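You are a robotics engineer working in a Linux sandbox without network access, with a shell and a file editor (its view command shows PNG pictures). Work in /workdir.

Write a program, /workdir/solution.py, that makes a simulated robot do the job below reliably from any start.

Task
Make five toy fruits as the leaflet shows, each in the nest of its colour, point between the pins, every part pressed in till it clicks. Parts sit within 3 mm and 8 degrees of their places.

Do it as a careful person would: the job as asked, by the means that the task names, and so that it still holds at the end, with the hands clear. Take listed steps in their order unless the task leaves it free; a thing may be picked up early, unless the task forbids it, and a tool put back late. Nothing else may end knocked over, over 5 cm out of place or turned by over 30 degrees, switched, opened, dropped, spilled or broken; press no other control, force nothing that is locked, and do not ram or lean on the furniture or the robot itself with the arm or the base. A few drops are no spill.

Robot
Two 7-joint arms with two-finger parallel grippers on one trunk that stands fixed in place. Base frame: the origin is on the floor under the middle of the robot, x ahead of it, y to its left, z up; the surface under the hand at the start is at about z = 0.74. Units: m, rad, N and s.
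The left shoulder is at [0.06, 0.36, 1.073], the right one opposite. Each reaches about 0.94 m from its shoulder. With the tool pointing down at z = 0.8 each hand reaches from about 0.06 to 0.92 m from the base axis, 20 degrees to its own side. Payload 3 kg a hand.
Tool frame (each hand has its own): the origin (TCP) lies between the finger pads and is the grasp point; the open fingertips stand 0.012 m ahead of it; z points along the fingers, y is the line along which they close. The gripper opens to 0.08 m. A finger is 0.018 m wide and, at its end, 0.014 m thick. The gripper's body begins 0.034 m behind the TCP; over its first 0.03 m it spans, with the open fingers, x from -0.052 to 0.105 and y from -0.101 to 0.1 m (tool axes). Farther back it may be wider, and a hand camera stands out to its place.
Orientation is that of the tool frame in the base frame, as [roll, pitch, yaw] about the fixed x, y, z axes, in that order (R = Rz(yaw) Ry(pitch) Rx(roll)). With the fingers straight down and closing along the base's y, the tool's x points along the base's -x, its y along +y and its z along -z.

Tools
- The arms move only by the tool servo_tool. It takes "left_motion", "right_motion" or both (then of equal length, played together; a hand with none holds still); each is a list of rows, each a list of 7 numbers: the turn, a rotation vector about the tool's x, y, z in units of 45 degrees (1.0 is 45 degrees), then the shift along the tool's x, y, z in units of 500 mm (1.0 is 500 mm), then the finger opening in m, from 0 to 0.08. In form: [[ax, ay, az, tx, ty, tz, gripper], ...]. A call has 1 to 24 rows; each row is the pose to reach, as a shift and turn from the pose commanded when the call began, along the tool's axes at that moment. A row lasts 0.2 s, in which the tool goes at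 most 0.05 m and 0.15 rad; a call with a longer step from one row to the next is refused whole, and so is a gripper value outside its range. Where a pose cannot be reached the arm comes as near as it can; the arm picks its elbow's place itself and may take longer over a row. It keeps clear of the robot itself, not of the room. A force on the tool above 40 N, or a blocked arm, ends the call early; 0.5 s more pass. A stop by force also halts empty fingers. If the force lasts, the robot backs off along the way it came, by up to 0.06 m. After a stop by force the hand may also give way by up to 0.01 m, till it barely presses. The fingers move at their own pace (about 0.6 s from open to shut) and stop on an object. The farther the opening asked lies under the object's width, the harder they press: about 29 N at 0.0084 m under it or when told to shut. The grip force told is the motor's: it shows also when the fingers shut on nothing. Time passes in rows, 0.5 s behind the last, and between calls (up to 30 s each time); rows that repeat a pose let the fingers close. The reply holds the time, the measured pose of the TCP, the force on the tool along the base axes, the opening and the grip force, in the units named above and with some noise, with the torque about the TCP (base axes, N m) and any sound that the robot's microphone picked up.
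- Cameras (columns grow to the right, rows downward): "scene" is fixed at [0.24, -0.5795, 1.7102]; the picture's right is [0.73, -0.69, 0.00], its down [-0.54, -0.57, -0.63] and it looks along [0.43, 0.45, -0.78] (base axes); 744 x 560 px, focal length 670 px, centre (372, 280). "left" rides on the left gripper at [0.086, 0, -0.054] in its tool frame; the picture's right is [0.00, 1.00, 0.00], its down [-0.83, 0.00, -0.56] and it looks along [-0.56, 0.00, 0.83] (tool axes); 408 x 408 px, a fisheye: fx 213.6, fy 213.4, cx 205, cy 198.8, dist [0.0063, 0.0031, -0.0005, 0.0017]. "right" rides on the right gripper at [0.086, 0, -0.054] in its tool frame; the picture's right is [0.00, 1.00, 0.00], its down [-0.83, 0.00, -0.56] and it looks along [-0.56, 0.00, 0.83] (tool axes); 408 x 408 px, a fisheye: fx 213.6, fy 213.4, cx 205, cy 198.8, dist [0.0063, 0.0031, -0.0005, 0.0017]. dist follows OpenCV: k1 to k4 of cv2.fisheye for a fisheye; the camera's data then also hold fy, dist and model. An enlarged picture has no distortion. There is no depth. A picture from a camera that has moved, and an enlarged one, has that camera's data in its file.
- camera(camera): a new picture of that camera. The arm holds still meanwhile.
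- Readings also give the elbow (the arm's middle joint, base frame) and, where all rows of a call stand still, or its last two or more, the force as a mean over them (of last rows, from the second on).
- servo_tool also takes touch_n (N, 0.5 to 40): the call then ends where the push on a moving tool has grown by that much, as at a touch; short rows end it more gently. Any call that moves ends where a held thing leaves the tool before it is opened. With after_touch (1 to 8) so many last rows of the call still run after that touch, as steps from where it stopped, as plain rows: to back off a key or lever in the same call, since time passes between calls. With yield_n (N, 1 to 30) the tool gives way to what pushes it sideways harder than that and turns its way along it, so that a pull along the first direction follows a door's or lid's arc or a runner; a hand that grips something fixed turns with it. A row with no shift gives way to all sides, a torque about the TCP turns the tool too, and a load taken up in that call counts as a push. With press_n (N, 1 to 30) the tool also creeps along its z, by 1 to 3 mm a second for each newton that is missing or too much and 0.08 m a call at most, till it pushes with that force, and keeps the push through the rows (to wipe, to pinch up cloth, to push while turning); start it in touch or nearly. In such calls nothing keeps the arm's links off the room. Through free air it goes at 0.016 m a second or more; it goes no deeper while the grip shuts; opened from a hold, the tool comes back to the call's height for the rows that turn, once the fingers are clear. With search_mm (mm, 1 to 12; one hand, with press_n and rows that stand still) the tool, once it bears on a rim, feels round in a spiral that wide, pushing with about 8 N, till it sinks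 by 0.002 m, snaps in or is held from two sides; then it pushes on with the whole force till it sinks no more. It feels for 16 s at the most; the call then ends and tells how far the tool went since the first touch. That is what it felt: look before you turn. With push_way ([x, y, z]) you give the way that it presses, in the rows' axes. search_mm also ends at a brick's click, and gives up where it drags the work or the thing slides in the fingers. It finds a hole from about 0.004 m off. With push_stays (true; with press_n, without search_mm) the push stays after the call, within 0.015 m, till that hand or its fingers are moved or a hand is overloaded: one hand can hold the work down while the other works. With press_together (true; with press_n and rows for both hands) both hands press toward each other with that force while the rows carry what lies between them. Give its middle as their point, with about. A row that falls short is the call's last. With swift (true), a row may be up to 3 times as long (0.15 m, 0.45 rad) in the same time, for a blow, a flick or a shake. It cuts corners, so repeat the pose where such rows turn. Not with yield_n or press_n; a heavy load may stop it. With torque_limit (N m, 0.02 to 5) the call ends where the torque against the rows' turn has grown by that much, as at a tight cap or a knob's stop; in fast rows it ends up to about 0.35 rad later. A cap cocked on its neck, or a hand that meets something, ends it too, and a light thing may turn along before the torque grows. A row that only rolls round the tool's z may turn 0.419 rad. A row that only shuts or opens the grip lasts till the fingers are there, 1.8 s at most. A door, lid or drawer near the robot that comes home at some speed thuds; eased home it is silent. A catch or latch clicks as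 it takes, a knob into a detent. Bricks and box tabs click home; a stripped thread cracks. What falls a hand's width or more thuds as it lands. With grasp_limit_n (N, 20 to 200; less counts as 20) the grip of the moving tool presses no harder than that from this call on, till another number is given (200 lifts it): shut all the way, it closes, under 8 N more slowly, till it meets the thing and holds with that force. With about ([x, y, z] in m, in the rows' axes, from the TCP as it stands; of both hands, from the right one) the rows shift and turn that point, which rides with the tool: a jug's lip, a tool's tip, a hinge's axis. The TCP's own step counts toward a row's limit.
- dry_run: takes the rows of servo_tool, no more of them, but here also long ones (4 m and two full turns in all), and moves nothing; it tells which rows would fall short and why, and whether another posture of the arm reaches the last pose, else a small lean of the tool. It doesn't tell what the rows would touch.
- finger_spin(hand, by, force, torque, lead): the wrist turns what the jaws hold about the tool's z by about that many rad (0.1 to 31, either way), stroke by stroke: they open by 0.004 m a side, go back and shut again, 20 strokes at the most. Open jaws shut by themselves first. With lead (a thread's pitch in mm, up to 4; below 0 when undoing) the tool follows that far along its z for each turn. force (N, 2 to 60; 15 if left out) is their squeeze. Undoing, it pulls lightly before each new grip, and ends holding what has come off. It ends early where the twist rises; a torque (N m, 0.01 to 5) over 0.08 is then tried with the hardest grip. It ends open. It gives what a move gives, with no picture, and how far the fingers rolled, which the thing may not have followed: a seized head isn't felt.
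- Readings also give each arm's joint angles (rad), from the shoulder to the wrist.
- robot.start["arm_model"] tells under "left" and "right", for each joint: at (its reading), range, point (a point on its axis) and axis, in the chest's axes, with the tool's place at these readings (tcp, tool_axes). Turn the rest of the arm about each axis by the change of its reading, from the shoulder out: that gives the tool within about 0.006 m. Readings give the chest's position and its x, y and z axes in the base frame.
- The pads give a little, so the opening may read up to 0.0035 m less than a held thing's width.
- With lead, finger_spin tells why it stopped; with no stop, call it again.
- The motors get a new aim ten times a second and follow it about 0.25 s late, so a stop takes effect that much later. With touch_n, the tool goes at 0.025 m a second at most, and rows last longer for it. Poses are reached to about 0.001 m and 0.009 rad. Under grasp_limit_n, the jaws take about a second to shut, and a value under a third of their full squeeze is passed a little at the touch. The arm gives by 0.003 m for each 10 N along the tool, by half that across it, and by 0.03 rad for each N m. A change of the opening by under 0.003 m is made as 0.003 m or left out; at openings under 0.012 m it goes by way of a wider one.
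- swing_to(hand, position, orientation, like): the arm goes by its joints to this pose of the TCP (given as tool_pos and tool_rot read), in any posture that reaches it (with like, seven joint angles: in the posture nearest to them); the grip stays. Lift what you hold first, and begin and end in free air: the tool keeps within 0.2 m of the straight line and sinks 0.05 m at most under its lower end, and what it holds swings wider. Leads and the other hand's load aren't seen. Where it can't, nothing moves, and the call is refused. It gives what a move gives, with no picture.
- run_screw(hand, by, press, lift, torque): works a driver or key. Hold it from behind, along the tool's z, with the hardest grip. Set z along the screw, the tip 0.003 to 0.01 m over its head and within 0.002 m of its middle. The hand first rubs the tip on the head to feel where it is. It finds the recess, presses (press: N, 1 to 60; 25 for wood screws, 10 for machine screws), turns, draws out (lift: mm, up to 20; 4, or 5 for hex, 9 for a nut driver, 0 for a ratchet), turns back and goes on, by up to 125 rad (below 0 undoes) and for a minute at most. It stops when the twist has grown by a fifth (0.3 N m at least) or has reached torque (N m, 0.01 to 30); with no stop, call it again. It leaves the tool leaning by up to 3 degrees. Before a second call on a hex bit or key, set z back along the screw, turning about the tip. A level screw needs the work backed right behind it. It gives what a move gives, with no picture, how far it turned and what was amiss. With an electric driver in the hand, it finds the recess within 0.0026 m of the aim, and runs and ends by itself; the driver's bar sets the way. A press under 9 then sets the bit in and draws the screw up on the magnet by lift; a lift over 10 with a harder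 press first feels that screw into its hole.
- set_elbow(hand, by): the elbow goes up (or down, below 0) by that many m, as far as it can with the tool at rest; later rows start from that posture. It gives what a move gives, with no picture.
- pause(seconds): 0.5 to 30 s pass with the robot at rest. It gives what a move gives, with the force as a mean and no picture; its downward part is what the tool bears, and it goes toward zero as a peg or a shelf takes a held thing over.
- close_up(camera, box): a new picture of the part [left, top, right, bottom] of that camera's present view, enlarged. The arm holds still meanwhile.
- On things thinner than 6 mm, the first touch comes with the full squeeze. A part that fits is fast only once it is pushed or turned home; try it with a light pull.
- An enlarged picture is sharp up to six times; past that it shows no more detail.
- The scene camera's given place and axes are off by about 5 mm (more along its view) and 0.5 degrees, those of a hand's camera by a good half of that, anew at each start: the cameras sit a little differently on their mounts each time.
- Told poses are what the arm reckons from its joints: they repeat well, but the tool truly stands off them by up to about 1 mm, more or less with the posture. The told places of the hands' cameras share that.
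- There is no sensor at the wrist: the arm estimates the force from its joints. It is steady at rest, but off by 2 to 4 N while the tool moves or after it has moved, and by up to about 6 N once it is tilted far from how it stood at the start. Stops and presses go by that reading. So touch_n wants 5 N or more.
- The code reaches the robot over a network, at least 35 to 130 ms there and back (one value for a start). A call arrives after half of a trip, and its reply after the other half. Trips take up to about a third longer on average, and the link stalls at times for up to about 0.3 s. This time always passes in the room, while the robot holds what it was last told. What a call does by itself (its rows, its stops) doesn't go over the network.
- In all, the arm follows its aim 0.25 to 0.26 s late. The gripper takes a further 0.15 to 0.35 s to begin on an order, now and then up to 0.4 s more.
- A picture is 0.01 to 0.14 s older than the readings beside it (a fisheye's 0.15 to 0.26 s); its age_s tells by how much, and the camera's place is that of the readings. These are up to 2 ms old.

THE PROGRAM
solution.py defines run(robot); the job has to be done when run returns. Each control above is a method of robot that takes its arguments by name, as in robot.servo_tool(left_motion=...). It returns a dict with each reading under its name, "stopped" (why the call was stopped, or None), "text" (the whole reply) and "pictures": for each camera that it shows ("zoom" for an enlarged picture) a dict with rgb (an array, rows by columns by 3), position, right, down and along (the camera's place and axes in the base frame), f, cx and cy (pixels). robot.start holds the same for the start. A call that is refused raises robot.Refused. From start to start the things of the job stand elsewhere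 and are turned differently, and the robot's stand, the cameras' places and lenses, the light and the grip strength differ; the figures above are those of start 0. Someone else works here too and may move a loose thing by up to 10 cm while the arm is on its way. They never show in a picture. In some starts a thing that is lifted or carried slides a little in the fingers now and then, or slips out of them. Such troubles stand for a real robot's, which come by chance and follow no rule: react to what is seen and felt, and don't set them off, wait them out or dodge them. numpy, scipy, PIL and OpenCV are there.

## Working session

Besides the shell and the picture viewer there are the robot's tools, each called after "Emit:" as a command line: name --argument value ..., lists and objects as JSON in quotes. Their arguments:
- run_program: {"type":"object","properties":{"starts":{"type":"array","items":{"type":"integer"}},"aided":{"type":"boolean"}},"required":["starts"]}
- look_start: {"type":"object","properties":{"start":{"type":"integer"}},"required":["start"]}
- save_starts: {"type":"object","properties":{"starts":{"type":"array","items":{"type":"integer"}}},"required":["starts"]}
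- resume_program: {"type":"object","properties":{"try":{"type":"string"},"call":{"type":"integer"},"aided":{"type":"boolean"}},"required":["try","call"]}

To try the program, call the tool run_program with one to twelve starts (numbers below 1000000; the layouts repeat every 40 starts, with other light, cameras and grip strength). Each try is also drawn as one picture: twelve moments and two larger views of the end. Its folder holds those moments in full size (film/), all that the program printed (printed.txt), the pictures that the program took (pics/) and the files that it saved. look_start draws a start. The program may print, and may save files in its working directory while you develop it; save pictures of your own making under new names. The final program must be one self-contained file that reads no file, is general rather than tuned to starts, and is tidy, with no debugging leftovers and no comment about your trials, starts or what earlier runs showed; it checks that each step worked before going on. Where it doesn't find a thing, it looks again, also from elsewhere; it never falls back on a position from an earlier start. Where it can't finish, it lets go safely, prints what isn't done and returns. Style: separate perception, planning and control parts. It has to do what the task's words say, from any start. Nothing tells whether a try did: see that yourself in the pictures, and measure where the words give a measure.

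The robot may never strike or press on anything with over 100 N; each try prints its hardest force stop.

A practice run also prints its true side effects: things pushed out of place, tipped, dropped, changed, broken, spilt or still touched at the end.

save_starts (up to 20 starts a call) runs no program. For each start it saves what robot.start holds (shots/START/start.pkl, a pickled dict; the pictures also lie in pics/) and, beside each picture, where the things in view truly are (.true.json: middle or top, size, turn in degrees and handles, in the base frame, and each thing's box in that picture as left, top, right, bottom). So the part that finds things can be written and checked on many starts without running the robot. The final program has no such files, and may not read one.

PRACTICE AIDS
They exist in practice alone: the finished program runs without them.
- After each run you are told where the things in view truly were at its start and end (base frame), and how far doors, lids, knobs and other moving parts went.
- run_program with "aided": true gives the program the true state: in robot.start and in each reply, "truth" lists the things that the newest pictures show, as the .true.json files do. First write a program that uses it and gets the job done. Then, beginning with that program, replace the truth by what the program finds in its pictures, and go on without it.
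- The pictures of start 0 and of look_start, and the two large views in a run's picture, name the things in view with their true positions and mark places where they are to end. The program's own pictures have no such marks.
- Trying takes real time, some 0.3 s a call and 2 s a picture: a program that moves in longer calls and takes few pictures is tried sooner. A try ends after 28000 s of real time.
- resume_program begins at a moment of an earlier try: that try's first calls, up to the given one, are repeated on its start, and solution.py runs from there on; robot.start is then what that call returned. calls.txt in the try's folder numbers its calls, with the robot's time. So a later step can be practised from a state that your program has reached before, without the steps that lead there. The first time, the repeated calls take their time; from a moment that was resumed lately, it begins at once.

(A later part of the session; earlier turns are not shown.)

```bash
cd /workdir && cat src/p3*.py
```

```text
# ---------------------------------------------------------------------------------------
# Planning
# ---------------------------------------------------------------------------------------

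KINDS = ("back", "sprig", "face")


@dataclass(eq=False)
class Part:
    kind: str
    colour: str
    pose: np.ndarray = None         # where it was last seen or left
    missing: bool = True            # has to be looked for
    stray: bool = False             # has to be looked at from several sides
    pressed: bool = False           # pressed in vain since it was last laid down
    seated: bool = False

    def __str__(self):
        return "sprig" if self.kind == "sprig" else f"{self.colour} {self.kind} shell"

    def cloud(self):
        return transform(self.pose, SHAPES[self.kind].sparse)


@dataclass(eq=False)
class Nest:
    colour: str
    offset: float
    parts: dict                     # those that have clicked home, by kind


class World:
    """What is known of the table and the things on it."""

    def __init__(self):
        self.jig = None
        self.leaflet = None
        self.nests = []
        self.holders = []           # kinds and poses of the parts as they were laid out
        self.parts = [Part(kind, colour) for colour in FRUIT_COLOURS for kind in ("back", "face")]
        self.parts += [Part("sprig", "leaf") for _ in FRUIT_COLOURS]

    def loose(self, colour):
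        return [part for part in self.parts if part.colour == colour and not part.seated]

    def placed(self, without=()):
        """The parts whose places are known."""
        return [part for part in self.parts if not part.missing and part not in without]

    def label(self, nest):
        return self.jig @ shift(y=nest.offset)

    def seat(self, kind, nest):
        if kind == "back":
            return self.label(nest) @ NEST_FROM_LABEL
        return nest.parts["back"].pose @ SEAT_ON_BACK[kind]

    def floor(self, point):
        """Height of the table or of the jig's plate under a point."""
        x, y, _ = transform(inverse(self.jig), point)
        return LABEL_Z if -0.02 < x < 0.09 and abs(y) < 0.17 else TABLE_Z

    def lookalikes(self, colour, parts, margin):
        """Point clouds of what could be mistaken for a part of a colour: labels, prints, given parts."""
        clouds = [transform(self.label(nest), LABEL_CORNERS * MM)
                  for nest in self.nests if nest.colour == colour]
        clouds += [part.cloud() for part in parts if part.colour == colour]
        clouds = [cloud + margin * unit(cloud - cloud.mean(0)) for cloud in clouds]
        if self.leaflet is not None:
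            prints = LEAFLET_POINTS[LEAFLET_POINTS[:, 2] > 0.03]
            clouds.append(transform(self.leaflet @ turn("y", LEAFLET_LEAN), prints))
        return clouds

    def assign(self, colour, sightings):
        """Match what was seen of a colour with its loose parts; those that have moved are strays."""
        parts = self.loose(colour)
        costs = np.array([[0.08 * (part.kind != kind) - 0.01 * fit.quality
                           + (0.1 if part.pose is None else min(distance(part.pose, fit.pose), 0.1))
                           for kind, fit in sightings] for part in parts])
        matches = dict(zip(*linear_sum_assignment(costs.reshape(len(parts), len(sightings)))))
        for index, part in enumerate(parts):
            if index not in matches:
                part.missing = True
                continue
            kind, fit = sightings[matches[index]]
            pose = fit.pose if part.kind == kind else fit.pose @ turn("x", 180)
            if part.missing or distance(part.pose, pose) > 8 * MM or angle(part.pose, pose) > 20:
                part.stray = part.pose is not None or part.kind != kind or fit.quality < GOOD_FIT
                part.pose, part.missing = pose, False

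    def obstacles(self, without=()):
        """A point cloud of everything that the hand should not touch, the table apart."""
        clouds = [part.cloud() for part in self.placed(without)]
        clouds += [transform(pose, HOLDER_POINTS[kind]) for kind, pose in self.holders]
        if self.jig is not None:
            clouds.append(transform(self.jig, JIG_POINTS))
        if self.leaflet is not None:
            clouds.append(transform(self.leaflet @ turn("y", LEAFLET_LEAN), LEAFLET_POINTS))
        return np.vstack(clouds + [np.zeros((1, 3))])


def jig_points():
    ring = np.radians(np.arange(0, 360, 15))
    nest = np.vstack([np.c_[17 * np.cos(ring), 17 * np.sin(ring), np.full(len(ring), -9)],
                      grid([19.6], [-10.5, 10.5], [-2])]) * MM
    plate = grid(np.arange(-0.008, 0.08, 0.007), np.arange(-0.16, 0.161, 0.008), [0])
    return np.vstack([plate] + [transform(shift(y=offset) @ NEST_FROM_LABEL, nest)
                                for offset in LABEL_OFFSETS])


JIG_POINTS = jig_points()
HOLDER_POINTS = {"back": np.zeros((0, 3)), "face": grid([0], [0], [0, 0.006, 0.012]),
                 "sprig": grid([-0.01, 0, 0.01], [-0.01, 0, 0.01], [-0.0035])}
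LEAFLET_POINTS = grid([-0.005], np.linspace(-0.56, 0.56, 25) * LEAFLET_SIZE[0],
                      np.linspace(0, LEAFLET_SIZE[1], 16))


def hand_boxes(opening):
    """Fingers, body, camera and wrist as boxes (pose, half sizes) in the tool's frame."""
    boxes = [(shift(0, 0, -0.067), (0.030, 0.104, 0.036)),
             (shift(-0.038, 0, -0.075), (0.017, 0.025, 0.032)),
             (CAMERA_MOUNT @ shift(z=-0.014), (0.025, 0.025, 0.018)),
             (shift(0, 0, -0.2), (0.055, 0.055, 0.11))]
    for side in (-1, 1):
        boxes += [(shift(0, side * (opening / 2 + 0.007), 0.003), (0.0085, 0.007, 0.009)),
                  (shift(0, side * (opening / 2 + 0.011), -0.007) @ turn("x", side * 27)
                   @ shift(z=-0.012), (0.0105, 0.0045, 0.014))]
    return boxes


def clearance(tool, opening, obstacles):
    """The least gap between the hand and the obstacles or the table."""
    gaps = []
    for pose, half in hand_boxes(opening):
        pose = tool @ pose
        outside = np.abs(transform(inverse(pose), obstacles)) - half
        gaps.append(np.min(np.linalg.norm(np.maximum(outside, 0), axis=1)
                           + np.minimum(outside.max(1), 0)))
        gaps.append(pose[2, 3] - np.abs(pose[2, :3]) @ half - TABLE_Z + 3 * MM)
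    return min(gaps)


class Arm:
    """The reach of one arm and the range of its last joint, from the robot's own model."""

    def __init__(self, start, side):
        model = start["arm_model"][side]
        chest = rigid(start["chest position"], np.array(start["chest axes"]).T)
        joints = transform(chest, np.array(model["point"]))
        tool = chest @ rigid(model["tcp"], np.array(model["tool_axes"]).T)
        self.side = side
        self.shoulder = joints[1]
        self.length = np.linalg.norm(joints[3] - joints[1]) + np.linalg.norm(joints[5] - joints[3])
        wrist = transform(inverse(tool), joints[5])
        self.wrist_aside, self.wrist_back = np.hypot(*wrist[:2]), wrist[2]
        self.middle_yaw = 0
        sense = np.sign(model["axis"][6][2])
        self.middle_yaw = (self.yaw(tool) - self.bearing(tool)
                           + sense * np.degrees(np.mean(model["range"][6]) - model["at"][6]))
        self.yaw_range = np.degrees(np.ptp(model["range"][6])) / 2 - 10

    def bearing(self, tool):
        x, y, _ = tool[:3, 3] - self.shoulder
        return np.degrees(np.arctan2(y, x))

    def yaw(self, tool):
        """The tool's turn about the vertical, unwound the way the wrist has to make it."""
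        x, y, z, w = Rotation.from_matrix((tool @ HAND_DOWN)[:3, :3]).as_quat()
        middle = self.bearing(tool) + self.middle_yaw
        return middle + (np.degrees(2 * np.arctan2(z, w)) - middle + 180) % 360 - 180

    def reserve(self, tool):
        """How much farther the arm could stretch; below 0 if it cannot take the pose."""
        if abs(self.yaw(tool) - self.bearing(tool) - self.middle_yaw) > self.yaw_range:
            return -1.0
        x, y, z = transform(inverse(tool), self.shoulder)
        return self.length - np.hypot(np.hypot(x, y) - self.wrist_aside, z - self.wrist_back)

    def between(self, start, end):
        """Poses from start to end, a row apart, easing in and out."""
        yaws = self.yaw(start), self.yaw(end)
        first, last = (turn("z", -yaw) @ pose for yaw, pose in zip(yaws, (start, end)))
        swing = rotation_vector(inverse(first) @ last)
        rows = max(distance(start, end) / 0.03, (abs(yaws[1] - yaws[0]) + np.linalg.norm(swing)) / 5.4)
        shares = np.linspace(0, 1, int(rows) + 2)[1:]
        return [rigid(start[:3, 3] + s * (end - start)[:3, 3],
                      (turn("z", yaws[0] + s * (yaws[1] - yaws[0])) @ first
                       @ twist(np.r_[0, 0, 0, s * swing]))[:3, :3])
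                for s in shares ** 2 * (3 - 2 * shares)]


TRAVEL_Z = TABLE_Z + 0.09
LOOK_DISTANCE = 0.058


def look_pose(tool, point):
    """The tool, turned as given, stood back so that its camera sees a point past the fingers."""
    return rigid(point, tool[:3, :3]) @ shift(z=-LOOK_DISTANCE)


def plan_looks(arm, point, obstacles):
    """Up to three poses that show a point from different sides, and how good a set they are."""
    bearing = arm.bearing(rigid(point))
    options = []
    for yaw, tilt in grid(np.arange(-140, 141, 20), [0, 15, 30, 45]):
        tool = turn("z", bearing) @ turn("y", -tilt) @ turn("z", yaw) @ HAND_DOWN
        tool = look_pose(tool, point) @ shift(z=-0.015)
        sight = unit((tool @ CAMERA_MOUNT)[:3, 3] - point)
        if sight[2] > 0.5 and arm.reserve(tool) > 5 * MM and clearance(tool, 0.08, obstacles) > 0.012:
            options.append((tool, sight, 0.002 * (tilt + 0.5 * abs(yaw))))
    best = (-np.inf, [])
    for chosen in itertools.combinations(options, min(3, len(options))):
        tools, sights, costs = zip(*chosen) if chosen else ((), (), ())
        apart = min((np.linalg.norm(a - b) for a, b in itertools.combinations(sights, 2)), default=-1)
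        if min(apart, 0.7) - sum(costs) > best[0]:
            best = (min(apart, 0.7) - sum(costs), sorted(tools, key=arm.yaw))
    return best


def route(arm, start, end, opening, obstacles):
    """Corners of a way over the things on the table, drawn back from whatever is in the way."""
    if distance(start, end) < 0.02 and angle(start, end) < 15:
        return [end]
    best = (-np.inf, None)
    for back, extra in sorted(itertools.product((0, 0.05, 0.1, 0.2), (0, 0.03, 0.07)), key=sum):
        over = [shift(z=max(0, TRAVEL_Z + extra - pose[2, 3])) @ pose for pose in (start, end)]
        corners = [start, over[0], shift(-back) @ over[0], shift(-back) @ over[1], over[1], end]
        corners = [b for a, b in zip(corners, corners[1:]) if not np.allclose(a, b)]
        poses = [pose for a, b in zip([start] + corners, corners) for pose in arm.between(a, b)
                 if min(distance(pose, start), distance(pose, end)) > 0.015
                 or min(angle(pose, start), angle(pose, end)) > 10]
        gap = min((min(clearance(pose, opening, obstacles), 3 * arm.reserve(pose) + 0.01)
                   for pose in poses), default=1)
        if gap > 0.012:
            return corners
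        best = max(best, (gap, corners), key=lambda entry: entry[0])
    return best[1]


@dataclass(frozen=True, eq=False)
class Hold:
    """A way to grip a part: across its width, the pads bearing on a line through a point."""
    point: np.ndarray
    depth: float                    # where that line lies along the fingers, from the TCP
    width: float
    azimuths: tuple                 # turns about the part's z at which the pads still fit


SHELL_AZIMUTHS = (0, -12, 12, -22, 22, -42, 42)
DEEP_HOLD = Hold(shift(), 6.5 * MM, 2 * SHELL_RADIUS, SHELL_AZIMUTHS)
TIP_HOLD = Hold(shift(z=MM), 10 * MM, 2 * SHELL_RADIUS, SHELL_AZIMUTHS)
LEAF_HOLD = Hold(shift(-10 * MM, 0, 0.5 * MM), 4.3 * MM, 39.7 * MM, (0,))
ROOT_HOLD = Hold(shift(0.5 * MM, 0, 0.5 * MM), 4.3 * MM, 39 * MM, (0,))
FORK_HOLD = Hold(shift(0, 2 * MM), 4.3 * MM, 22 * MM, (-90,))
# The giver's hold and azimuth, and the taker's, whose fingers pass each other in a handover.
HANDOVERS = {(DEEP_HOLD, 42): (DEEP_HOLD, -42), (DEEP_HOLD, -42): (DEEP_HOLD, 42),
             (LEAF_HOLD, 0): (FORK_HOLD, -90), (ROOT_HOLD, 0): (FORK_HOLD, -90)}


@dataclass(frozen=True)
class Grasp:
    side: str
    hold: Hold
    azimuth: float
    pitch: float
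    flipped: bool

    def tool(self, pose, floor=0.0):
        """The tool's pose on a part that lies at pose, with the fingertips clear of the floor."""
        tool = (pose @ turn("z", self.azimuth) @ self.hold.point @ turn("y", self.pitch)
                @ turn("z", 180 * self.flipped) @ HAND_DOWN @ shift(z=-self.hold.depth))
        tips = transform(tool, grid([-0.008, 0.008], [-0.03, 0.03], [FINGERTIP]))
        shallowest = FINGERTIP - 0.5 * MM - self.hold.depth
        return tool @ shift(z=-np.clip(floor + 0.7 * MM - tips[:, 2].min(), 0, shallowest))

    def resemblance(self, other):
        if self.hold is not other.hold or abs(self.azimuth - other.azimuth) > 15:
            return 0
        posture = (self.side, self.flipped) == (other.side, other.flipped)
        return 1 + (posture and abs(self.pitch - other.pitch) < 8)


@dataclass
class Transfer:
    grasp: Grasp
    target: str                     # "seat", "table" or "other hand"
    goal: np.ndarray                # of the part
    cost: float


def tool_lean(tool):
    return 180 - lean(tool)


def reach_cost(arm, tool):
    reserve = arm.reserve(tool)
    return np.inf if reserve < 2 * MM else max(0, 0.02 - reserve) / MM * 2.5


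def best_opening(tool, width, obstacles):
    """The opening that shares the room fairly between a part and its neighbours, and that room."""
    openings = width + np.array([9, 7, 5, 3.5]) * MM
    rooms = [min((opening - width) / 2, clearance(tool, opening, obstacles)) for opening in openings]
    return openings[np.argmax(rooms)], max(rooms)


def crowding_cost(tool, width, obstacles):
    gap = min(clearance(tool, width + 4 * MM, obstacles),
              clearance(tool @ shift(z=-LOOK_DISTANCE), 0.06, obstacles))
    return np.inf if gap < -4 * MM else max(0, 2.5 * MM - gap) / MM * 15


def free_place(world, part):
    """A place on the bare table in front of the jig."""
    others = [pose for _, pose in world.holders] + [other.pose for other in world.placed([part])]
    places = [world.jig @ shift(x, y) for x, y in grid([-0.1, -0.14, -0.18], np.linspace(-0.1, 0.2, 7))]
    return min(places, key=lambda place: abs(place[1, 3]) + 0.5 * distance(place, world.jig)
               + 10 * max(0, 0.13 - min((distance(place, pose) for pose in others), default=1)))


def rest_poses(world, part):
    """Poses in which a part can lie on the bare table, either way up, with their costs."""
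    place = free_place(world, part)
    rests = []
    for yaw, roll in grid(np.arange(-150, 181, 30), [0, 180]):
        pose = place @ turn("z", yaw) @ turn("x", roll)
        pose[2, 3] += TABLE_Z - transform(pose, SHAPES[part.kind].coarse)[:, 2].min()
        rests.append((abs(yaw) / 6 + roll, pose))
    return rests


def laying_cost(arm, tool):
    return reach_cost(arm, tool) + 0.2 * tool_lean(tool) if tool_lean(tool) < 55 else np.inf


def plan_rest(world, arm, part, grip):
    """The pose in which a held part is best laid on the table."""
    options = [(cost + laying_cost(arm, pose @ inverse(grip)), pose) for cost, pose in rest_poses(world, part)
               if clearance(pose @ inverse(grip), 0.05, np.zeros((1, 3))) > -5 * MM]
    upright_hand = rigid(free_place(world, part)[:3, 3], (HAND_DOWN @ grip)[:3, :3])
    return min(options + [(1000, upright_hand)], key=lambda entry: entry[0])[1]


def plan_handover(world, arms, part, grasp):
    """The other hand's grasp on a part that is held from below, and the pose in which they meet."""
    side = next(side for side in arms if side != grasp.side)
    hold, azimuth = HANDOVERS[grasp.hold, grasp.azimuth]
    place = shift(free_place(world, part)[0, 3], 0, TABLE_Z + 0.15)
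    facing = turn("x", -90 * np.sign(arms[side].shoulder[1]))
    options = []
    for roll, flipped in itertools.product(range(0, 360, 10), (False, True)):
        taker, meeting = Grasp(side, hold, azimuth, 0, flipped), place @ facing @ turn("z", roll)
        cameras = [each.tool(meeting)[:3, 0] @ unit(np.array([-1, 0, 1])) for each in (grasp, taker)]
        options.append((min(cameras), taker, meeting))
    return max(options, key=lambda entry: entry[0])[1:]


def grasps(arms, part, floor):
    """Every grasp that comes at a part from above."""
    if part.kind == "sprig":
        holds = [ROOT_HOLD if (part.pose @ LEAF_HOLD.point)[2, 3] < floor + 0.012 else LEAF_HOLD]
    elif part.kind == "face":
        holds = [TIP_HOLD] if lean(part.pose) < 30 else [TIP_HOLD, DEEP_HOLD]
    else:
        holds = [DEEP_HOLD]
    for hold in holds:
        for azimuth, pitch in itertools.product(hold.azimuths, range(-180, 180, 5)):
            if lean(part.pose @ turn("z", azimuth) @ turn("y", pitch)) < 53:
                for side, flipped in itertools.product(arms, (False, True)):
                    yield Grasp(side, hold, azimuth, pitch, flipped)


def picking_cost(arm, part, grasp, tool):
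    cost = reach_cost(arm, tool) + 0.4 * tool_lean(tool) + 0.3 * abs(grasp.azimuth) + 60 * abs(tool[2, 1])
    if grasp.hold is ROOT_HOLD:
        # Flat leaves are caught by the pads' lower corners: the fingers point toward the stalk.
        cost += 200 * abs(tool[:2, 2] @ unit(part.pose[:2, 0]) - 0.31)
    return cost


def plan_transfer(world, arms, part, nest, active, failed):
    """The cheapest next move for a part: to its seat, to the table for a new grip, or to the other
    hand, which turns it over."""
    floor = world.floor(part.pose[:3, 3])
    seat = world.seat(part.kind, nest)
    rests = rest_poses(world, part)
    rested = distance(part.pose, rests[0][1]) < 0.04
    options = []
    for grasp in grasps(arms, part, floor):
        arm = arms[grasp.side]
        pick = grasp.tool(part.pose, floor)
        cost = (picking_cost(arm, part, grasp, pick) + 4 * (grasp.side != active)
                + 25 * sum(map(grasp.resemblance, failed)))
        if cost == np.inf:
            continue
        from_part = inverse(part.pose) @ pick
        covers_back = part.kind == "face" and grasp.hold is DEEP_HOLD
        if abs(grasp.azimuth) < 25 and abs(grasp.pitch) <= 40 and not covers_back:
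            tool = seat @ from_part
            seating = reach_cost(arm, tool) + 0.8 * tool_lean(tool) + 12 * grasp.flipped
            options.append((Transfer(grasp, "seat", seat, cost + seating), pick))
        if abs(grasp.pitch) >= 155 and (grasp.hold, grasp.azimuth) in HANDOVERS:
            options.append((Transfer(grasp, "other hand", None, cost + 120), pick))
        for rest_cost, pose in rests:
            if pose[2, :3] @ from_part[:3, 2] < -0.55:
                idle = rested and abs(lean(pose) - lean(part.pose)) < 20
                resting = rest_cost + laying_cost(arm, pose @ from_part) + (200 if idle else 45)
                options.append((Transfer(grasp, "table", pose, cost + resting), pick))

    beneath = list(nest.parts.values())
    at_pick = world.obstacles([part] + (beneath if lies_near(part, seat) else []))
    at_goal = world.obstacles([part] + beneath)
    best, least, crowding = None, np.inf, {}
    for option, pick in sorted(options, key=lambda entry: entry[0].cost):
        if option.cost >= least:
            break
        width = option.grasp.hold.width
        if option.grasp not in crowding:
            crowding[option.grasp] = crowding_cost(pick, width, at_pick)
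        option.cost += crowding[option.grasp]
        if option.cost < least and option.goal is not None:
            option.cost += crowding_cost(option.goal @ inverse(part.pose) @ pick, width, at_goal)
        if option.cost < least:
            best, least = option, option.cost
    return best


def lies_near(part, seat):
    return distance(part.pose, seat) < 6 * MM and angle(part.pose, seat) < 20


def lies_in_place(part, seat):
    """Whether a loose part lies on its seat so well that a push will take it home."""
    off = inverse(seat) @ part.pose
    x, y, z = off[:3, 3] / MM
    return np.hypot(x, y) < 2.2 and -2.5 < z < 4 and lean(off) < 7 and abs(heading(off)) < 5
```

```bash
cd /workdir && cat src/p4*.py src/p5*.py
```

```text
# ---------------------------------------------------------------------------------------
# Control
# ---------------------------------------------------------------------------------------

EMPTY_GRIP = 1.5 * MM


class Trouble(Exception):
    """A step did not work out; the job looks again and tries anew."""


class Link:
    """Calls to the robot, with its latest readings and a count of the clicks heard."""

    def __init__(self, robot):
        self.robot = robot
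        self.readings = robot.start
        self.clicks = 0

    def call(self, name, **arguments):
        try:
            reply = getattr(self.robot, name)(**arguments)
        except self.robot.Refused as refusal:
            raise Trouble(f"{name} was refused: {refusal}") from refusal
        if "left_tool_pos" in reply:
            self.readings = reply
        self.clicks += sum(line.startswith("heard") and ("snap" in line or "click" in line)
                           for line in reply["text"].splitlines())
        return reply


class Hand:
    """One gripper with its camera."""

    def __init__(self, link, side):
        self.link, self.side = link, side
        self.arm = Arm(link.robot.start, side)
        self.jaws = float(np.clip(self.opening, 0, 0.08))
        self.mount = CAMERA_MOUNT
        self.white = np.ones(3, np.float32)
        self.load = None                # the part that it holds
        self.grip = None                # that part's pose in the tool's frame

    @property
    def pose(self):
        readings = self.link.readings
        return rigid(readings[self.side + "_tool_pos"],
                     Rotation.from_euler("xyz", readings[self.side + "_tool_rot"]).as_matrix())

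    @property
    def opening(self):
        return self.link.readings[self.side + "_opening"]

    def play(self, steps, **options):
        """Play rows given as poses in the tool's present frame; return why they stopped, if so."""
        rows = [[*map(float, np.r_[rotation_vector(step) / 45, step[:3, 3] / 0.5]), self.jaws]
                for step in steps]
        stopped = self.link.call("servo_tool", **{self.side + "_motion": rows}, **options)["stopped"]
        if self.load is not None and self.opening < EMPTY_GRIP:
            raise Trouble(f"the {self.load} slipped out of the fingers")
        return stopped

    def follow(self, poses):
        poses = poses + poses[-1:] * 2
        for first in range(0, len(poses), 16):
            here = inverse(self.pose)
            stopped = self.play([here @ pose for pose in poses[first:first + 16]])
            if stopped:
                raise Trouble(f"the {self.side} arm {stopped}")

    def move(self, *corners, exact=False):
        """Go by straight lines; an exact move then takes out what the arm fell short by."""
        legs = zip((self.pose,) + corners, corners)
        self.follow([pose for start, end in legs for pose in self.arm.between(start, end)])
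        goal = corners[-1]
        for _ in range(2):
            if distance(self.pose, goal) > (0.35 * MM if exact else 5 * MM):
                self.follow(self.arm.between(self.pose, goal))
        if distance(self.pose, goal) > (2.5 * MM if exact else 20 * MM):
            raise Trouble(f"the {self.side} arm fell short")

    def feel_toward(self, goal, force=7):
        """Go ever more slowly toward a pose until it is reached; return whether the hand touched."""
        step = inverse(self.pose) @ goal
        way = np.r_[step[:3, 3] / MM, rotation_vector(step)]
        shares = 1 - np.linspace(1, 0, 21)[1:] ** 2.2
        return bool(self.play([twist(share * way) for share in shares], touch_n=force))

    def rise(self, height):
        self.move(shift(z=height) @ self.pose)

    def back_off(self, length):
        self.move(self.pose @ shift(z=-length))

    def set_jaws(self, opening):
        if opening != self.jaws:
            self.jaws = float(min(opening, 0.08))
            self.play([np.eye(4)] * 3)

    def take(self, part, pose, width):
        """Shut the fingers on a part that lies at pose."""
        grip = inverse(self.pose) @ pose
        self.set_jaws(0.0)
        if not -6 * MM < self.opening - width < 3 * MM:
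            self.set_jaws(width + 7 * MM)
            raise Trouble(f"the fingers missed the {part}")
        self.load, self.grip = part, grip

    def release(self):
        self.load = None
        self.set_jaws(self.opening + 7 * MM)

    def push_down(self, force):
        """Push straight down with a force; return whether something clicked home."""
        clicks = self.link.clicks
        down = [float(-component) for component in self.pose[2, :3]]
        self.play([np.eye(4)] * 10, press_n=force, push_way=down)
        return self.link.clicks > clicks

    def look(self, point, radius):
        """An enlarged picture of what lies within a radius of a point."""
        camera = self.pose @ self.mount
        lens = self.link.robot.start["pictures"][self.side]
        size = np.array(lens["rgb"].shape[1::-1])
        local = transform(inverse(camera), point)
        off_axis = np.arctan2(np.hypot(*local[:2]), local[2])
        middle = unit(local[:2]) * off_axis * lens["f"] + [lens["cx"], lens["cy"]]
        half = np.clip(np.arctan(radius / np.linalg.norm(local)) * lens["f"], 30, 140)
        middle = np.clip(middle, half, size - half)
        box = [int(round(value)) for value in (*(middle - half), *(middle + half))]
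        picture = self.link.call("close_up", camera=self.side, box=box)["pictures"]["zoom"]
        fingers = [transform(self.pose, cloud) for cloud in finger_clouds(self.opening)]
        return View(picture, camera, self.white).without(fingers)

    def calibrate(self):
        """Learn the camera's tint and, from the pads that it sees, its true place on the hand."""
        picture = self.link.call("camera", camera=self.side)["pictures"][self.side]
        self.white = white_balance(picture["rgb"][40:230, 60:350])
        views = [self.look(transform(self.pose, np.array([0, side * (self.opening / 2 + 0.005), 0.003])),
                           0.02) for side in (-1, 1)]
        for view in views:
            view.pose, view.blind = CAMERA_MOUNT, 0 * view.blind
        fit = calibrate_mount(views, self.opening)
        if fit.quality > 0.6:
            self.mount = fit.pose
        return fit.quality > 0.6


ATTEMPTS = 16
# Places from which the table is searched, group by group.
VANTAGES = [[(0.58, -0.3, 1.0), (0.58, 0.15, 1.0)]]
VANTAGES += [[(x, y, 0.94)] for x in (0.68, 0.48) for y in (-0.1, -0.42, 0.25)]
# Where on a lying part the fingertips press, and how far apart they stand for it.
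FINGERTIP_PRESS = {"back": (shift(z=0.8 * MM), 0.018), "sprig": (shift(4.4 * MM, 0, 3.3 * MM), 0.0),
                   "face": (shift(z=16.8 * MM), 0.0)}


class Job:
    def __init__(self, robot):
        self.link = Link(robot)
        self.hands = {side: Hand(self.link, side) for side in ("left", "right")}
        self.arms = {side: hand.arm for side, hand in self.hands.items()}
        self.world = World()
        self.active = None

    # Moving about

    def travel(self, hand, goal):
        obstacles = self.world.obstacles([each.load for each in self.hands.values()])
        hand.move(*route(hand.arm, hand.pose, goal, hand.opening, obstacles))

    def park(self, hand):
        home = shift(0.42, 1.25 * hand.arm.shoulder[1], 1.0) @ HAND_DOWN
        if distance(hand.pose, home) > 0.03:
            self.travel(hand, home)

    def take_hand(self, side):
        """Give one hand the table, with the other out of its way."""
        for hand in self.hands.values():
            if hand.side != side:
                self.park(hand)
        self.active = side
        return self.hands[side]

    def nearest_hand(self, tool):
        """The hand that takes a pose with ease, the one at work if it can."""
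        return self.take_hand(max(self.arms, key=lambda side: min(self.arms[side].reserve(tool), 0.02)
                                  + 0.01 * (side == self.active)))

    # Finding things

    def scan(self, place):
        """Pictures of the table round a place, from above it."""
        hand = self.take_hand("left" if place[1] > 0 else "right")
        hand.set_jaws(0.08)
        self.travel(hand, shift(*place) @ HAND_DOWN)
        camera = (hand.pose @ hand.mount)[:3, 3]
        tiles = camera + grid([0.12, 0.75], [-0.58, 0, 0.58], [-1]) * (camera[2] - PART_Z)
        return hand, [hand.look(tile, 0.45 * np.linalg.norm(tile - camera)) for tile in tiles]

    def calibrate_cameras(self):
        for hand in self.hands.values():
            hand.set_jaws(0.08)
            self.park(hand)
        for side, hand in self.hands.items():
            for x in (0.42, 0.34, 0.5):
                self.travel(hand, shift(x, 0.7 * hand.arm.shoulder[1], 0.92) @ HAND_DOWN)
                if hand.calibrate():
                    break
            else:
                raise Trouble(f"the {side} camera does not show the finger pads")

    def locate_leaflet(self):
        hand = self.take_hand("right")
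        target = np.array([0.92, -0.1, TABLE_Z + 0.08])
        views = []
        for y in (0.02, -0.26):
            yaw = np.degrees(np.arctan2(target[1] - y, 0.42))
            self.travel(hand, shift(0.52, y, 1.02) @ turn("z", yaw) @ turn("y", -28) @ HAND_DOWN)
            views.append(hand.look(target, 0.4))
        fit = find_leaflet(views)
        if fit.quality > 0.15:
            self.world.leaflet = fit.pose

    def locate_jig(self):
        for place in itertools.chain(*VANTAGES):
            guess = rough_jig(self.scan(place)[1])
            above = shift(*np.clip(guess[:2, 3], -0.45, 0.68), 0.95) @ HAND_DOWN
            hand = self.nearest_hand(above)
            self.travel(hand, above)
            view = hand.look(guess[:3, 3], 0.19)
            fit = fit_jig(view, guess, 6)
            colours = label_colours(view, fit.pose)
            if fit.quality > FAIR_FIT and len(set(colours)) == len(colours):
                self.world.jig = fit.pose
                self.world.nests = [Nest(*pair, {}) for pair in zip(colours, LABEL_OFFSETS)]
                return
        raise Trouble("the jig was not found")

    def glimpse(self, place, sightings, patches):
        """Scan from a place; add the parts that lie level to sightings, other colour to patches."""
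        world = self.world
        hand, views = self.scan(place)
        for colour, seen in sightings.items():
            seated = [part for part in world.parts if part.seated]
            hidden = world.lookalikes(colour, seated, 4 * MM)
            tried = []
            for spot in (spot for view in views for spot in coloured_spots(view.without(hidden), colour)):
                known = tried + [fit.pose[:3, 3] for _, fit in seen]
                if not on_table(spot) or any(np.linalg.norm(spot - other) < 0.022 for other in known):
                    continue
                tried.append(spot)
                kind, fit = identify(hand.look(spot, 0.045).without(hidden), colour, spot)
                if fit.quality < GOOD_FIT or not on_table(fit.pose[:3, 3]):
                    patches[colour].append((fit.quality, spot))
                elif all(distance(fit.pose, other.pose) > 0.012 for _, other in seen):
                    seen.append((kind, fit))

    def survey(self, needed):
        """Find the loose parts anew, from more and more places until the needed ones are there."""
        world = self.world
        sightings = {colour: [] for colour in COLOURS if world.loose(colour)}
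        inspected = []
        for places in VANTAGES:
            patches = {colour: [] for colour in sightings}
            for place in places:
                self.glimpse(place, sightings, patches)
            for colour, seen in sightings.items():
                world.assign(colour, seen)
            for part in needed:
                for _, spot in sorted(patches[part.colour], key=lambda entry: -entry[0])[:3]:
                    known = inspected + [(other.colour, other.pose[:3, 3]) for other in world.placed()]
                    if part.missing and not any(colour == part.colour and np.linalg.norm(spot - place) < 0.02
                                                for colour, place in known):
                        inspected.append((part.colour, spot))
                        self.inspect(part, spot)
                        if not part.missing:
                            sightings[part.colour].append((part.kind, Fit(part.pose, 1.0)))
            if not any(part.missing for part in needed):
                return

    def look_at(self, hand, part, point, radius):
        """A picture for measuring a part, blind to other things of its colour."""
        hidden = self.world.lookalikes(part.colour, self.world.placed([part]), 1.5 * MM)
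        return hand.look(point, radius).without(hidden)

    def inspect(self, part, spot):
        """Measure a part that may lie in any way near a spot, looking from several sides."""
        obstacles = self.world.obstacles()
        looks = {side: plan_looks(arm, spot, obstacles) for side, arm in self.arms.items()}
        hand = self.take_hand(max(looks, key=lambda side: looks[side][0] + 0.1 * (side == self.active)))
        hand.set_jaws(0.08)
        views = []
        for tool in looks[hand.side][1]:
            self.travel(hand, tool)
            views.append(self.look_at(hand, part, spot, 0.05))
        fit = find_tumbled(views, part.kind, part.colour, spot) if views else Fit(None, 0.0)
        part.missing, part.stray = fit.quality < FAIR_FIT, False
        if not part.missing:
            part.pose = fit.pose

    def confirm(self, hand, part):
        """Measure a loose part anew from close by; it is a stray unless it lies much as expected."""
        view = self.look_at(hand, part, part.pose[:3, 3], 0.038)
        fit = find_part([view], part.kind, part.colour, around(part.pose, [0], [-20, 20]), 0.02,
                        spread=(4, 4, 4, 2, 2, 10))
        agrees = distance(fit.pose, part.pose) < 3 * MM and angle(fit.pose, part.pose) < 6
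        part.stray = fit.quality < (FAIR_FIT if agrees else GOOD_FIT)
        if not part.stray:
            part.pose = fit.pose
        return not part.stray

    def measure_seat(self, hand, kind, nest, tool):
        """Measure a seat from close by with the hand that is to use it, turned as it will be."""
        world = self.world
        if kind == "back":
            label = world.label(nest)[:3, 3]
            self.travel(hand, look_pose(tool, label + [0, 0, 0.01]))
            fit = fit_jig(hand.look(label, 0.07), world.jig, 2)
            if fit.quality > 0.45:
                world.jig = fit.pose
        else:
            back = nest.parts["back"]
            self.travel(hand, look_pose(tool, back.pose[:3, 3]))
            fit = fit_outline([hand.look(back.pose[:3, 3], 0.032)], SHAPES["back"], back.colour, back.pose,
                              np.array([2, 2, 0.5, 0.3, 0.3, 3]), visible=lambda points: points[:, 2] > -4 * MM)
            if fit.quality > 0.5:
                back.pose = fit.pose
        return world.seat(kind, nest)

    def check_grip(self, hand):
        """Measure how the held part sits in the fingers; a small slide is allowed for."""
        part, guess = hand.load, hand.pose @ hand.grip
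        fit = find_held(self.look_at(hand, part, guess[:3, 3], 0.03), part.kind, part.colour, guess)
        slide = max(distance(fit.pose, guess) / (2 * MM), angle(fit.pose, guess) / 4)
        if slide > 3 or fit.quality < (FAIR_FIT if slide < 1 else GOOD_FIT):
            raise Trouble(f"the {part} has shifted in the fingers")
        hand.grip = inverse(hand.pose) @ fit.pose

    # Handling parts

    def pick(self, hand, part, grasp):
        """Grip and lift a part; return False if it lies too differently for the planned grasp."""
        world = self.world
        planned = part.pose
        hand.set_jaws(0.06)
        self.travel(hand, look_pose(grasp.tool(planned), planned[:3, 3]))
        if not self.confirm(hand, part) or distance(part.pose, planned) > 0.01 or angle(part.pose, planned) > 12:
            return False
        for other in world.placed([part]):
            if not other.seated and distance(other.pose, part.pose) < 0.075:
                self.confirm(hand, other)
        tool = grasp.tool(part.pose, world.floor(part.pose[:3, 3]) - 2 * MM)
        hand.set_jaws(best_opening(tool, grasp.hold.width, world.obstacles([part]))[0])
        hand.move(tool @ shift(z=-0.028), exact=True)
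        hand.feel_toward(tool)
        if (inverse(hand.pose) @ grasp.tool(part.pose))[2, 3] + grasp.hold.depth > FINGERTIP + 2.5 * MM:
            raise Trouble(f"the fingers met something beside the {part}")
        hand.take(part, part.pose, grasp.hold.width)
        part.pressed = False
        hand.rise(0.035)
        return True

    def let_go(self, hand, pose):
        """Open the fingers on a part that is to stay at pose, and stand back."""
        part = hand.load
        hand.release()
        part.pose = pose
        hand.move(look_pose(hand.pose, pose[:3, 3]))
        if not part.seated:
            hand.set_jaws(0.06)
            self.confirm(hand, part)

    def set_down(self, hand, goal=None):
        """Lay the held part on the table, by touch."""
        if goal is None:
            goal = plan_rest(self.world, hand.arm, hand.load, hand.grip)
        tool = goal @ inverse(hand.grip)
        self.travel(hand, shift(z=0.03) @ tool)
        hand.feel_toward(shift(z=-3 * MM) @ tool, force=6)
        self.let_go(hand, goal)

    def hand_over(self, giver, grasp):
        """Pass a part that is held from below to the other hand, which lays it down turned over."""
        part = giver.load
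        taking, meeting = plan_handover(self.world, self.arms, part, grasp)
        taker = self.hands[taking.side]
        taker.set_jaws(taking.hold.width + 0.012)
        self.travel(giver, meeting @ inverse(giver.grip))
        self.travel(taker, taking.tool(meeting) @ shift(z=-0.08))
        self.check_grip(giver)
        pose = giver.pose @ giver.grip
        taker.move(taking.tool(pose) @ shift(z=-0.028), exact=True)
        if taker.feel_toward(taking.tool(pose)):
            raise Trouble(f"the hands touched while passing the {part}")
        taker.take(part, pose, taking.hold.width)
        giver.release()
        giver.back_off(0.08)
        self.set_down(self.take_hand(taker.side))

    def place(self, hand, nest):
        """Bring the held part onto its seat; shells are pressed while they are still held."""
        part = hand.load
        seat = self.measure_seat(hand, part.kind, nest, self.world.seat(part.kind, nest) @ inverse(hand.grip))
        self.check_grip(hand)
        tool = seat @ inverse(hand.grip)
        hand.move(shift(z=0.03) @ tool)
        hand.move(shift(z=6 * MM) @ tool, exact=True)
        if part.kind == "sprig":
            hand.move(shift(z=1.5 * MM) @ tool, exact=True)
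        else:
            part.seated = any(hand.push_down(force) for force in (14, 21))
        self.let_go(hand, seat)

    def press_home(self, part, seat):
        """Press a part that lies on its seat with the fingertips."""
        touch, opening = FINGERTIP_PRESS[part.kind]
        tool = rigid((part.pose @ touch)[:3, 3], seat[:3, :3]) @ HAND_DOWN @ shift(z=-FINGERTIP)
        hand = self.nearest_hand(tool)
        hand.set_jaws(opening)
        self.travel(hand, shift(z=0.03) @ tool)
        hand.move(shift(z=4 * MM) @ tool, exact=True)
        part.pressed = True
        part.seated = any(hand.push_down(force) for force in (16, 23, 30))
        part.pose, part.stray = seat, not part.seated
        hand.rise(0.035)

    def transfer(self, part, nest, failed):
        """Take a part one move nearer to its seat; grasps that don't work are added to failed."""
        plan = plan_transfer(self.world, self.arms, part, nest, self.active, failed)
        if plan is None:
            part.stray = True
            raise Trouble(f"neither hand can take the {part}")
        hand = self.take_hand(plan.grasp.side)
        failed.append(plan.grasp)
        if not self.pick(hand, part, plan.grasp):
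            failed.pop()
            return
        failed.clear()
        if plan.target == "seat":
            self.place(hand, nest)
        elif plan.target == "table":
            self.set_down(hand, plan.goal)
        else:
            self.hand_over(hand, plan.grasp)

    def clear_hands(self):
        """After trouble: draw the hands back, and lay down or give up what they hold."""
        self.link.call("pause", seconds=1.5)
        for hand in sorted(self.hands.values(), key=lambda hand: hand.load is not None):
            part = hand.load
            if part is not None and hand.opening >= EMPTY_GRIP:
                self.set_down(self.take_hand(hand.side))
                continue
            if part is not None:
                part.pose, part.missing, hand.load = hand.pose @ hand.grip, True, None
            if hand.pose[2, 3] < TRAVEL_Z - 0.02 or tool_lean(hand.pose) > 60:
                hand.back_off(0.04)

    def recover(self):
        for _ in range(3):
            try:
                return self.clear_hands()
            except Trouble as trouble:
                print(f"While recovering: {trouble}")
        for hand in self.hands.values():
            if hand.load is not None:
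                hand.load.missing = True
                hand.release()

    # The job

    def next_part(self, kind, nest):
        """The part for a seat, looked for if need be."""
        parts = [part for part in self.world.loose("leaf" if kind == "sprig" else nest.colour)
                 if part.kind == kind]
        for _ in range(3):
            for part in parts:
                if part.stray and not part.missing:
                    self.inspect(part, part.pose[:3, 3])
            if any(part.missing for part in parts):
                self.survey(parts)
            if not any(part.stray and not part.missing for part in parts):
                break
        if any(part.missing for part in parts):
            return None
        # Sprigs go from left to right, but one that has left its rest goes first.
        return max(parts, key=lambda part: part.pose[1, 3] + all(
            distance(part.pose, pose) > 0.015 for _, pose in self.world.holders))

    def assemble(self, kind, nest):
        """Get one part clicked home, trying in other ways where a step fails."""
        failed = []
        for _ in range(ATTEMPTS):
            part = None
            try:
                part = self.next_part(kind, nest)
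                if part is None:
                    print(f"The {kind} of the {nest.colour} fruit was not found.")
                    return
                seat = self.world.seat(kind, nest)
                if lies_in_place(part, seat) and not part.pressed:
                    self.press_home(part, seat)
                else:
                    self.transfer(part, nest, failed)
            except Trouble as trouble:
                print(f"{nest.colour} fruit: {trouble}")
                self.recover()
            if part is not None and part.seated:
                nest.parts[kind] = part
                return

    def work(self):
        world = self.world
        self.calibrate_cameras()
        self.locate_leaflet()
        self.locate_jig()
        self.survey(world.parts)
        world.holders = [(part.kind, part.pose) for part in world.placed()]
        for batch in (world.nests[:1], world.nests[1:]):
            for step, kind in enumerate(KINDS):
                for nest in batch:
                    if len(nest.parts) == step:
                        self.assemble(kind, nest)

    def finish(self):
        undone = [f"{nest.colour} {kind}" for nest in self.world.nests for kind in KINDS
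                  if kind not in nest.parts]
        if self.world.nests:
            print("Not done: " + ", ".join(undone) if undone else "All five fruits are made.")
        for hand in self.hands.values():
            self.park(hand)


def run(robot):
    job = Job(robot)
    for stage in (job.work, job.finish):
        try:
            stage()
        except Trouble as trouble:
            print(f"Not done: {trouble}")
            job.recover()
```

```bash
cd /workdir && ls runs | tail -8 && ls runs/024_start3 | head -20 && sed -n '295,312p' runs/024_start3/calls.txt | cut -c1-260; cat dev/hook.py; cat dev/x_init.py; cat dev/lg.py
```

```text
018_start7
019_start7
020_start2
020_start3
021_start1
022_start3
023_start3
024_start3
calls.txt
f0032.pkl
f0033.pkl
f0034.pkl
f0035.pkl
f0036.pkl
f0037.pkl
f0038.pkl
f0039.pkl
f0040.pkl
f0041.pkl
f0042.pkl
f0043.pkl
f0044.pkl
f0045.pkl
f0046.pkl
f0055.pkl
f0056.pkl
f0057.pkl
f0060.pkl
295 547.2 s servo_tool
296 548.8 s servo_tool
297 552.6 s servo_tool
298 553.8 s servo_tool
299 558.6 s servo_tool
300 562.1 s servo_tool
301 566.2 s servo_tool
302 567.5 s servo_tool
303 568.9 s servo_tool
304 570.5 s servo_tool
305 570.6 s close_up
306 576.0 s servo_tool
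307 579.8 s servo_tool
308 583.0 s servo_tool
309 585.1 s pause
310 590.1 s servo_tool
311 590.2 s close_up
312 591.9 s servo_tool


# ======================= dev hook =======================
import pickle as _pk, time as _tm, traceback as _tb
np.set_printoptions(precision=2, suppress=True, linewidth=170)
_LOG = open("log.txt", "w", buffering=1)
_S = dict(n=0, t=0.0, truth={}, ov=0, save=SAVE_VIEWS)
def _log(*a):
    print(f"[{_S['n']:4d} {_S['t']:6.1f}]", *a, file=_LOG)
def _p(T):
    return f"({T[0,3]*1e3:.1f},{T[1,3]*1e3:.1f},{T[2,3]*1e3:.1f}) h{heading(T):.1f} l{lean(T):.1f}"
def _d(T):
    return f"d{np.round(T[:3,3]*1e3,1)} r{np.round(rotation_vector(T),1)}"
_print = print
def print(*a, **k):
    if "file" not in k: _log("PRINT", *a)
    _print(*a, **k)
_call = Link.call
def _c(self, name, **kw):
    _S['n'] += 1
    r = _call(self, name, **kw)
    _S['t'] = r.get('time_s', _S['t'])
    if r.get('truth'):
        _S['truth'] = r['truth']
    heard = [l for l in r['text'].splitlines() if l.startswith('heard')]
    opts = {k: v for k, v in kw.items() if not k.endswith('motion') and k not in ('box', 'camera', 'push_way')}
    if r.get('stopped') or heard or opts:
        side = 'left' if 'left_motion' in kw else 'right'
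        _log('   call', name, opts, 'STOPPED ' + str(r['stopped']) if r.get('stopped') else '', heard, r.get(side + '_wrist_force'), r.get(side + '_tool_pos'), r.get(side + '_opening'))
    return r
Link.call = _c
_vi = View.__init__
def _v(self, picture, pose, white):
    _vi(self, picture, pose, white); self.picture = {k: picture[k] for k in ('rgb', 'f', 'cx', 'cy')}; self.white = white
View.__init__ = _v
_look = Hand.look
def _l(self, point, radius):
    v = _look(self, point, radius); v.n = _S['n']; v.tool = self.pose; v.side = self.side; v.opening = self.opening; v.truth = _S['truth']
    if _S['save']:
        _pk.dump(dict(picture=v.picture, white=v.white, pose=v.pose, tool=v.tool, side=v.side, opening=v.opening, truth=v.truth), open(f"v{v.n:04d}.pkl", "wb"))
    return v
Hand.look = _l
def _ov(v, shape, pose, text):
    im = np.clip(v.image * 1.2, 0, 255).astype(np.uint8); im[::4, ::4][v.blind[::4, ::4] > 0] = (0, 0, 255)
    try:
        for a in v.project(transform(pose, shape.outline(v, pose)[0]))[::2]:
            cv2.circle(im, tuple(np.rint(np.clip(a, -999, 999)).astype(int).tolist()), 1, (255, 255, 255), -1)
    except Exception: pass
    cv2.putText(im, f"{getattr(v,'n',0)} " + text, (2, 14), 0, 0.5, (0, 255, 255), 1)
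    cv2.imwrite(f"ov{getattr(v,'n',0):04d}.jpg", im[..., ::-1])
def _terr(v, kind, colour, pose):
    tr = getattr(v, 'truth', None)
    if not tr: return ''
    tr = tr['things'] if isinstance(tr, dict) else tr
    c = [t for t in tr if (('leaf sprig' in t['name']) if kind == 'sprig' else (colour in t['name'] and 'shell' in t['name']))]
    if not c: return ''
    ctr = transform(pose, np.array([-0.0006 if kind == 'sprig' else 0.0036, 0, 0]))
    t = min(c, key=lambda t: np.linalg.norm(np.array(t['centre'])[:2] - ctr[:2]) + 0.003 * (kind not in t['name']))
    return f"ERR {np.round((ctr - t['centre']) * 1e3, 1)} yaw {(heading(pose) - t['yaw'] - 90 + 180) % 360 - 180:.1f} [{t['name']}]"
_fp = find_part
def find_part(views, kind, colour, *a, **k):
    t = _tm.process_time(); f = _fp(views, kind, colour, *a, **k); view = views[-1]
    if _S['save']: _pk.dump(dict(kind=kind, colour=colour, a=a, k=k, pose=f.pose, q=f.quality, why=_S.get('why'), views=[v.n for v in views], blind=[np.packbits(v.blind) for v in views]), open(f"f{view.n:04d}.pkl", "wb"))
    _log(f"  find{len(views)} {kind} {colour} q{f.quality:.2f} {_p(f.pose)} {_terr(view, kind, colour, f.pose)} {_tm.process_time()-t:.1f}s")
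    for v in views: _ov(v, SHAPES[kind], f.pose, f"{kind} {colour} q{f.quality:.2f}")
    return f
_fj = fit_jig
def fit_jig(view, *a, **k):
    f = _fj(view, *a, **k); _log(f"  jig q{f.quality:.2f} {_p(f.pose)}"); _ov(view, LABELS, f.pose, f"jig q{f.quality:.2f}"); return f
_fl = find_leaflet
def find_leaflet(views):
    t = _tm.process_time(); f = _fl(views); _log(f"  leaflet q{f.quality:.2f} {_p(f.pose)} {_tm.process_time()-t:.1f}s"); return f
_cm = calibrate_mount
def calibrate_mount(*a):
    f = _cm(*a); _log(f"  mount q{f.quality:.2f} {_d(inverse(CAMERA_MOUNT) @ f.pose)}"); return f
_pt = plan_transfer
def plan_transfer(world, arms, part, *a, **k):
    t = _tm.process_time(); p = _pt(world, arms, part, *a, **k)
    _log(f"PLAN {part} at {_p(part.pose)}:", p and f"{p.grasp.side} {[k for k, v in globals().items() if v is p.grasp.hold][0]} az{p.grasp.azimuth} p{p.grasp.pitch} {'F' * p.grasp.flipped} -> {p.target} cost {p.cost:.0f}", f"{_tm.process_time()-t:.1f}s"); return p
_wrap_done = 1
def _wrap(name):
    f = getattr(Job, name)
    def g(self, *a, **k):
        _S['why'] = name
        _log(name, *[str(x) if isinstance(x, (str, Part)) else getattr(x, 'side', None) or getattr(x, 'colour', '') for x in a])
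        g0 = getattr(a[0], 'grip', None) if a else None
        r = f(self, *a, **k)
        if name == 'check_grip': _log('  slide', _d(inverse(g0) @ a[0].grip), a[0].opening)
        if name == 'pick' and r: _log('  grip', _d(a[0].grip), a[0].opening)
        if isinstance(r, np.ndarray) and r.shape == (4, 4): _log("  ->", name, _p(r), _d(r) if name in ('pick', 'measure_in_hand') else '', {s: h.opening for s, h in self.hands.items()})
        return r
    setattr(Job, name, g)
for _n in WRAP:
    if hasattr(Job, _n): _wrap(_n)
_run = run
def run(robot):
    try:
        _run(robot)
    except Exception:
        _log(_tb.format_exc()); _print(_tb.format_exc())
    _log("END cpu", _tm.process_time())
    _print("calls", _S['n'], "time", _S['t'])

def init(robot):
    job = Job(robot); w = job.world
    job.calibrate_cameras(); job.locate_leaflet(); job.locate_jig(); job.survey(w.parts)
    w.holders = [(p.kind, p.pose) for p in w.placed()]
    return job, w
def attempt(job, f, *a):
    try: return f(*a)
    except Trouble as t:
        print('trouble', t); job.recover()
def refind(job, part):
    if part.stray and not part.missing: job.inspect(part, part.pose[:3, 3])
    if part.missing: job.survey([part])
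def flip_upright(job, part, hold, azimuth):
    """dev: turn an upright part upside down with the handover"""
    global plan_handover
    w = job.world
    def dev_plan(world, arms, part, grasp):
        side = next(side for side in arms if side != grasp.side)
        h, az = (FORK_HOLD, -90) if part.kind == 'sprig' else (DEEP_HOLD, -grasp.azimuth)
        place = shift(free_place(world, part)[0, 3], 0, TABLE_Z + 0.15)
        facing = turn("x", 90 * np.sign(arms[side].shoulder[1])); options = []
        for roll, flipped in itertools.product(range(0, 360, 10), (False, True)):
            taker, meeting = Grasp(side, h, az, 180, flipped), place @ facing @ turn("z", roll)
            options.append((min(each.tool(meeting)[:3, 0] @ unit(np.array([-1, 0, 1])) for each in (grasp, taker)), taker, meeting))
        return max(options, key=lambda e: e[0])[1:]
    ob = w.obstacles([part])
    gs = [Grasp(s, hold, a, p, f) for s in job.arms for a in {azimuth, -azimuth} for p in (0, 10, -10, 20, -20) for f in (False, True)]
    g = min(gs, key=lambda g: reach_cost(job.arms[g.side], g.tool(part.pose)) + abs(g.pitch) + 0.05 * abs(job.arms[g.side].yaw(g.tool(part.pose))) + crowding_cost(g.tool(part.pose), hold.width, ob))
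    hand = job.take_hand(g.side)
    if not job.pick(hand, part, g): job.pick(hand, part, g)
    keep = plan_handover; plan_handover = dev_plan
    try: job.hand_over(hand, g)
    finally: plan_handover = keep
def true_place(job, part):
    hand = job.hands[job.active]
    hand.set_jaws(0.06); job.travel(hand, shift(*part.pose[:2, 3], 0.9) @ HAND_DOWN)
    job.link.call('camera', camera=hand.side)
    tr = _S['truth']; tr = tr['things'] if isinstance(tr, dict) else tr
    t = min([t for t in tr if 'leaf sprig' in t['name']], key=lambda t: t['centre'][0])
    down = t['tilt'] > 90
    part.pose = rigid(t['centre']) @ turn('z', t['yaw'] + (-90 if down else 90)) @ turn('y', -7 if down else -5.5) @ turn('x', 180 * down)
    part.missing = part.stray = False
    _log('true', t['centre'], t['yaw'], t['tilt'])
def table_try(job, part, name, x, azimuth, pitch, lift, width):
    hand = job.hands[job.active]; w = job.world
    def tool_for():
        level = rigid(np.r_[part.pose[:2, 3], TABLE_Z]) @ turn('z', heading(part.pose))
        ts = [level @ shift(x) @ turn('z', azimuth) @ turn('y', pitch) @ turn('z', f) @ HAND_DOWN for f in (0, 180)]
        t = min(ts, key=lambda t: abs(hand.arm.yaw(t)))
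        return t @ shift(z=-0.0115)
    hand.set_jaws(0.06); job.travel(hand, look_pose(tool_for(), part.pose[:3, 3]))
    if not job.confirm(hand, part):
        true_place(job, part); job.travel(hand, look_pose(tool_for(), part.pose[:3, 3])); job.confirm(hand, part)
    tool = tool_for(); hand.set_jaws(width + 0.008)
    hand.move(shift(z=0.028) @ tool, exact=True)
    hand.feel_toward(shift(z=-0.002) @ tool); z = hand.pose[2, 3]
    if lift: hand.play([inverse(hand.pose) @ shift(z=lift * MM) @ hand.pose] * 2)
    grip = inverse(hand.pose) @ part.pose
    hand.jaws = 0.0; st = hand.play([np.eye(4)] * 3); o = hand.opening; f = job.link.readings[hand.side + '_wrist_force']
    hand.jaws = 0.0; hand.play([shift(z=-0.02), shift(z=-0.04), shift(z=-0.04)])
    ok = hand.opening > 0.004; msg = ''
    if ok:
        hand.load, hand.grip = part, grip
        try: job.check_grip(hand); msg = _d(inverse(grip) @ hand.grip)
        except Trouble: msg = 'SHIFTED'; ok = False
        goal = rigid([0.53, -0.03, 0.742]) @ turn('y', -6) @ turn('x', 180 * (lean(part.pose) > 90))
        job.set_down(hand, goal)
    print(name, f'z{z*1e3:.1f} stop={bool(st)} o{o*1e3:.1f} f{f[2]}', 'OK' if ok else 'FAIL', msg)
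    if not ok: true_place(job, part)
import sys,re
f=f'/workdir/runs/{sys.argv[1]}/log.txt'; a,b=(int(sys.argv[2]),int(sys.argv[3])) if len(sys.argv)>3 else (0,10**9)
for l in open(f):
    m=re.match(r'\[\s*(\d+)\s+([\d.]+)\] (.*)',l)
    if not m: print(l.rstrip()); continue
    n=int(m[1]); t=m[3]
    if not a<=n<=b: continue
    if re.match(r'(confirm|check_grip|place|let_go|  jig|recover|pick)',t): continue
    if 'touch_n' in t and 'STOPPED' not in t: continue
    t=re.sub(r" \{'left.*\}",'',t); t=re.sub(r' \d+\.\ds$','',t); t=re.sub(r'\[[a-z ]+\]$','',t); t=t.replace('call servo_tool ','')
    t=re.sub(r'STOPPED stopped in row \d+ \(\w+ hand\): the force on the tool changed.*?got','TOUCH',t)
    print(n,t[:200])
```

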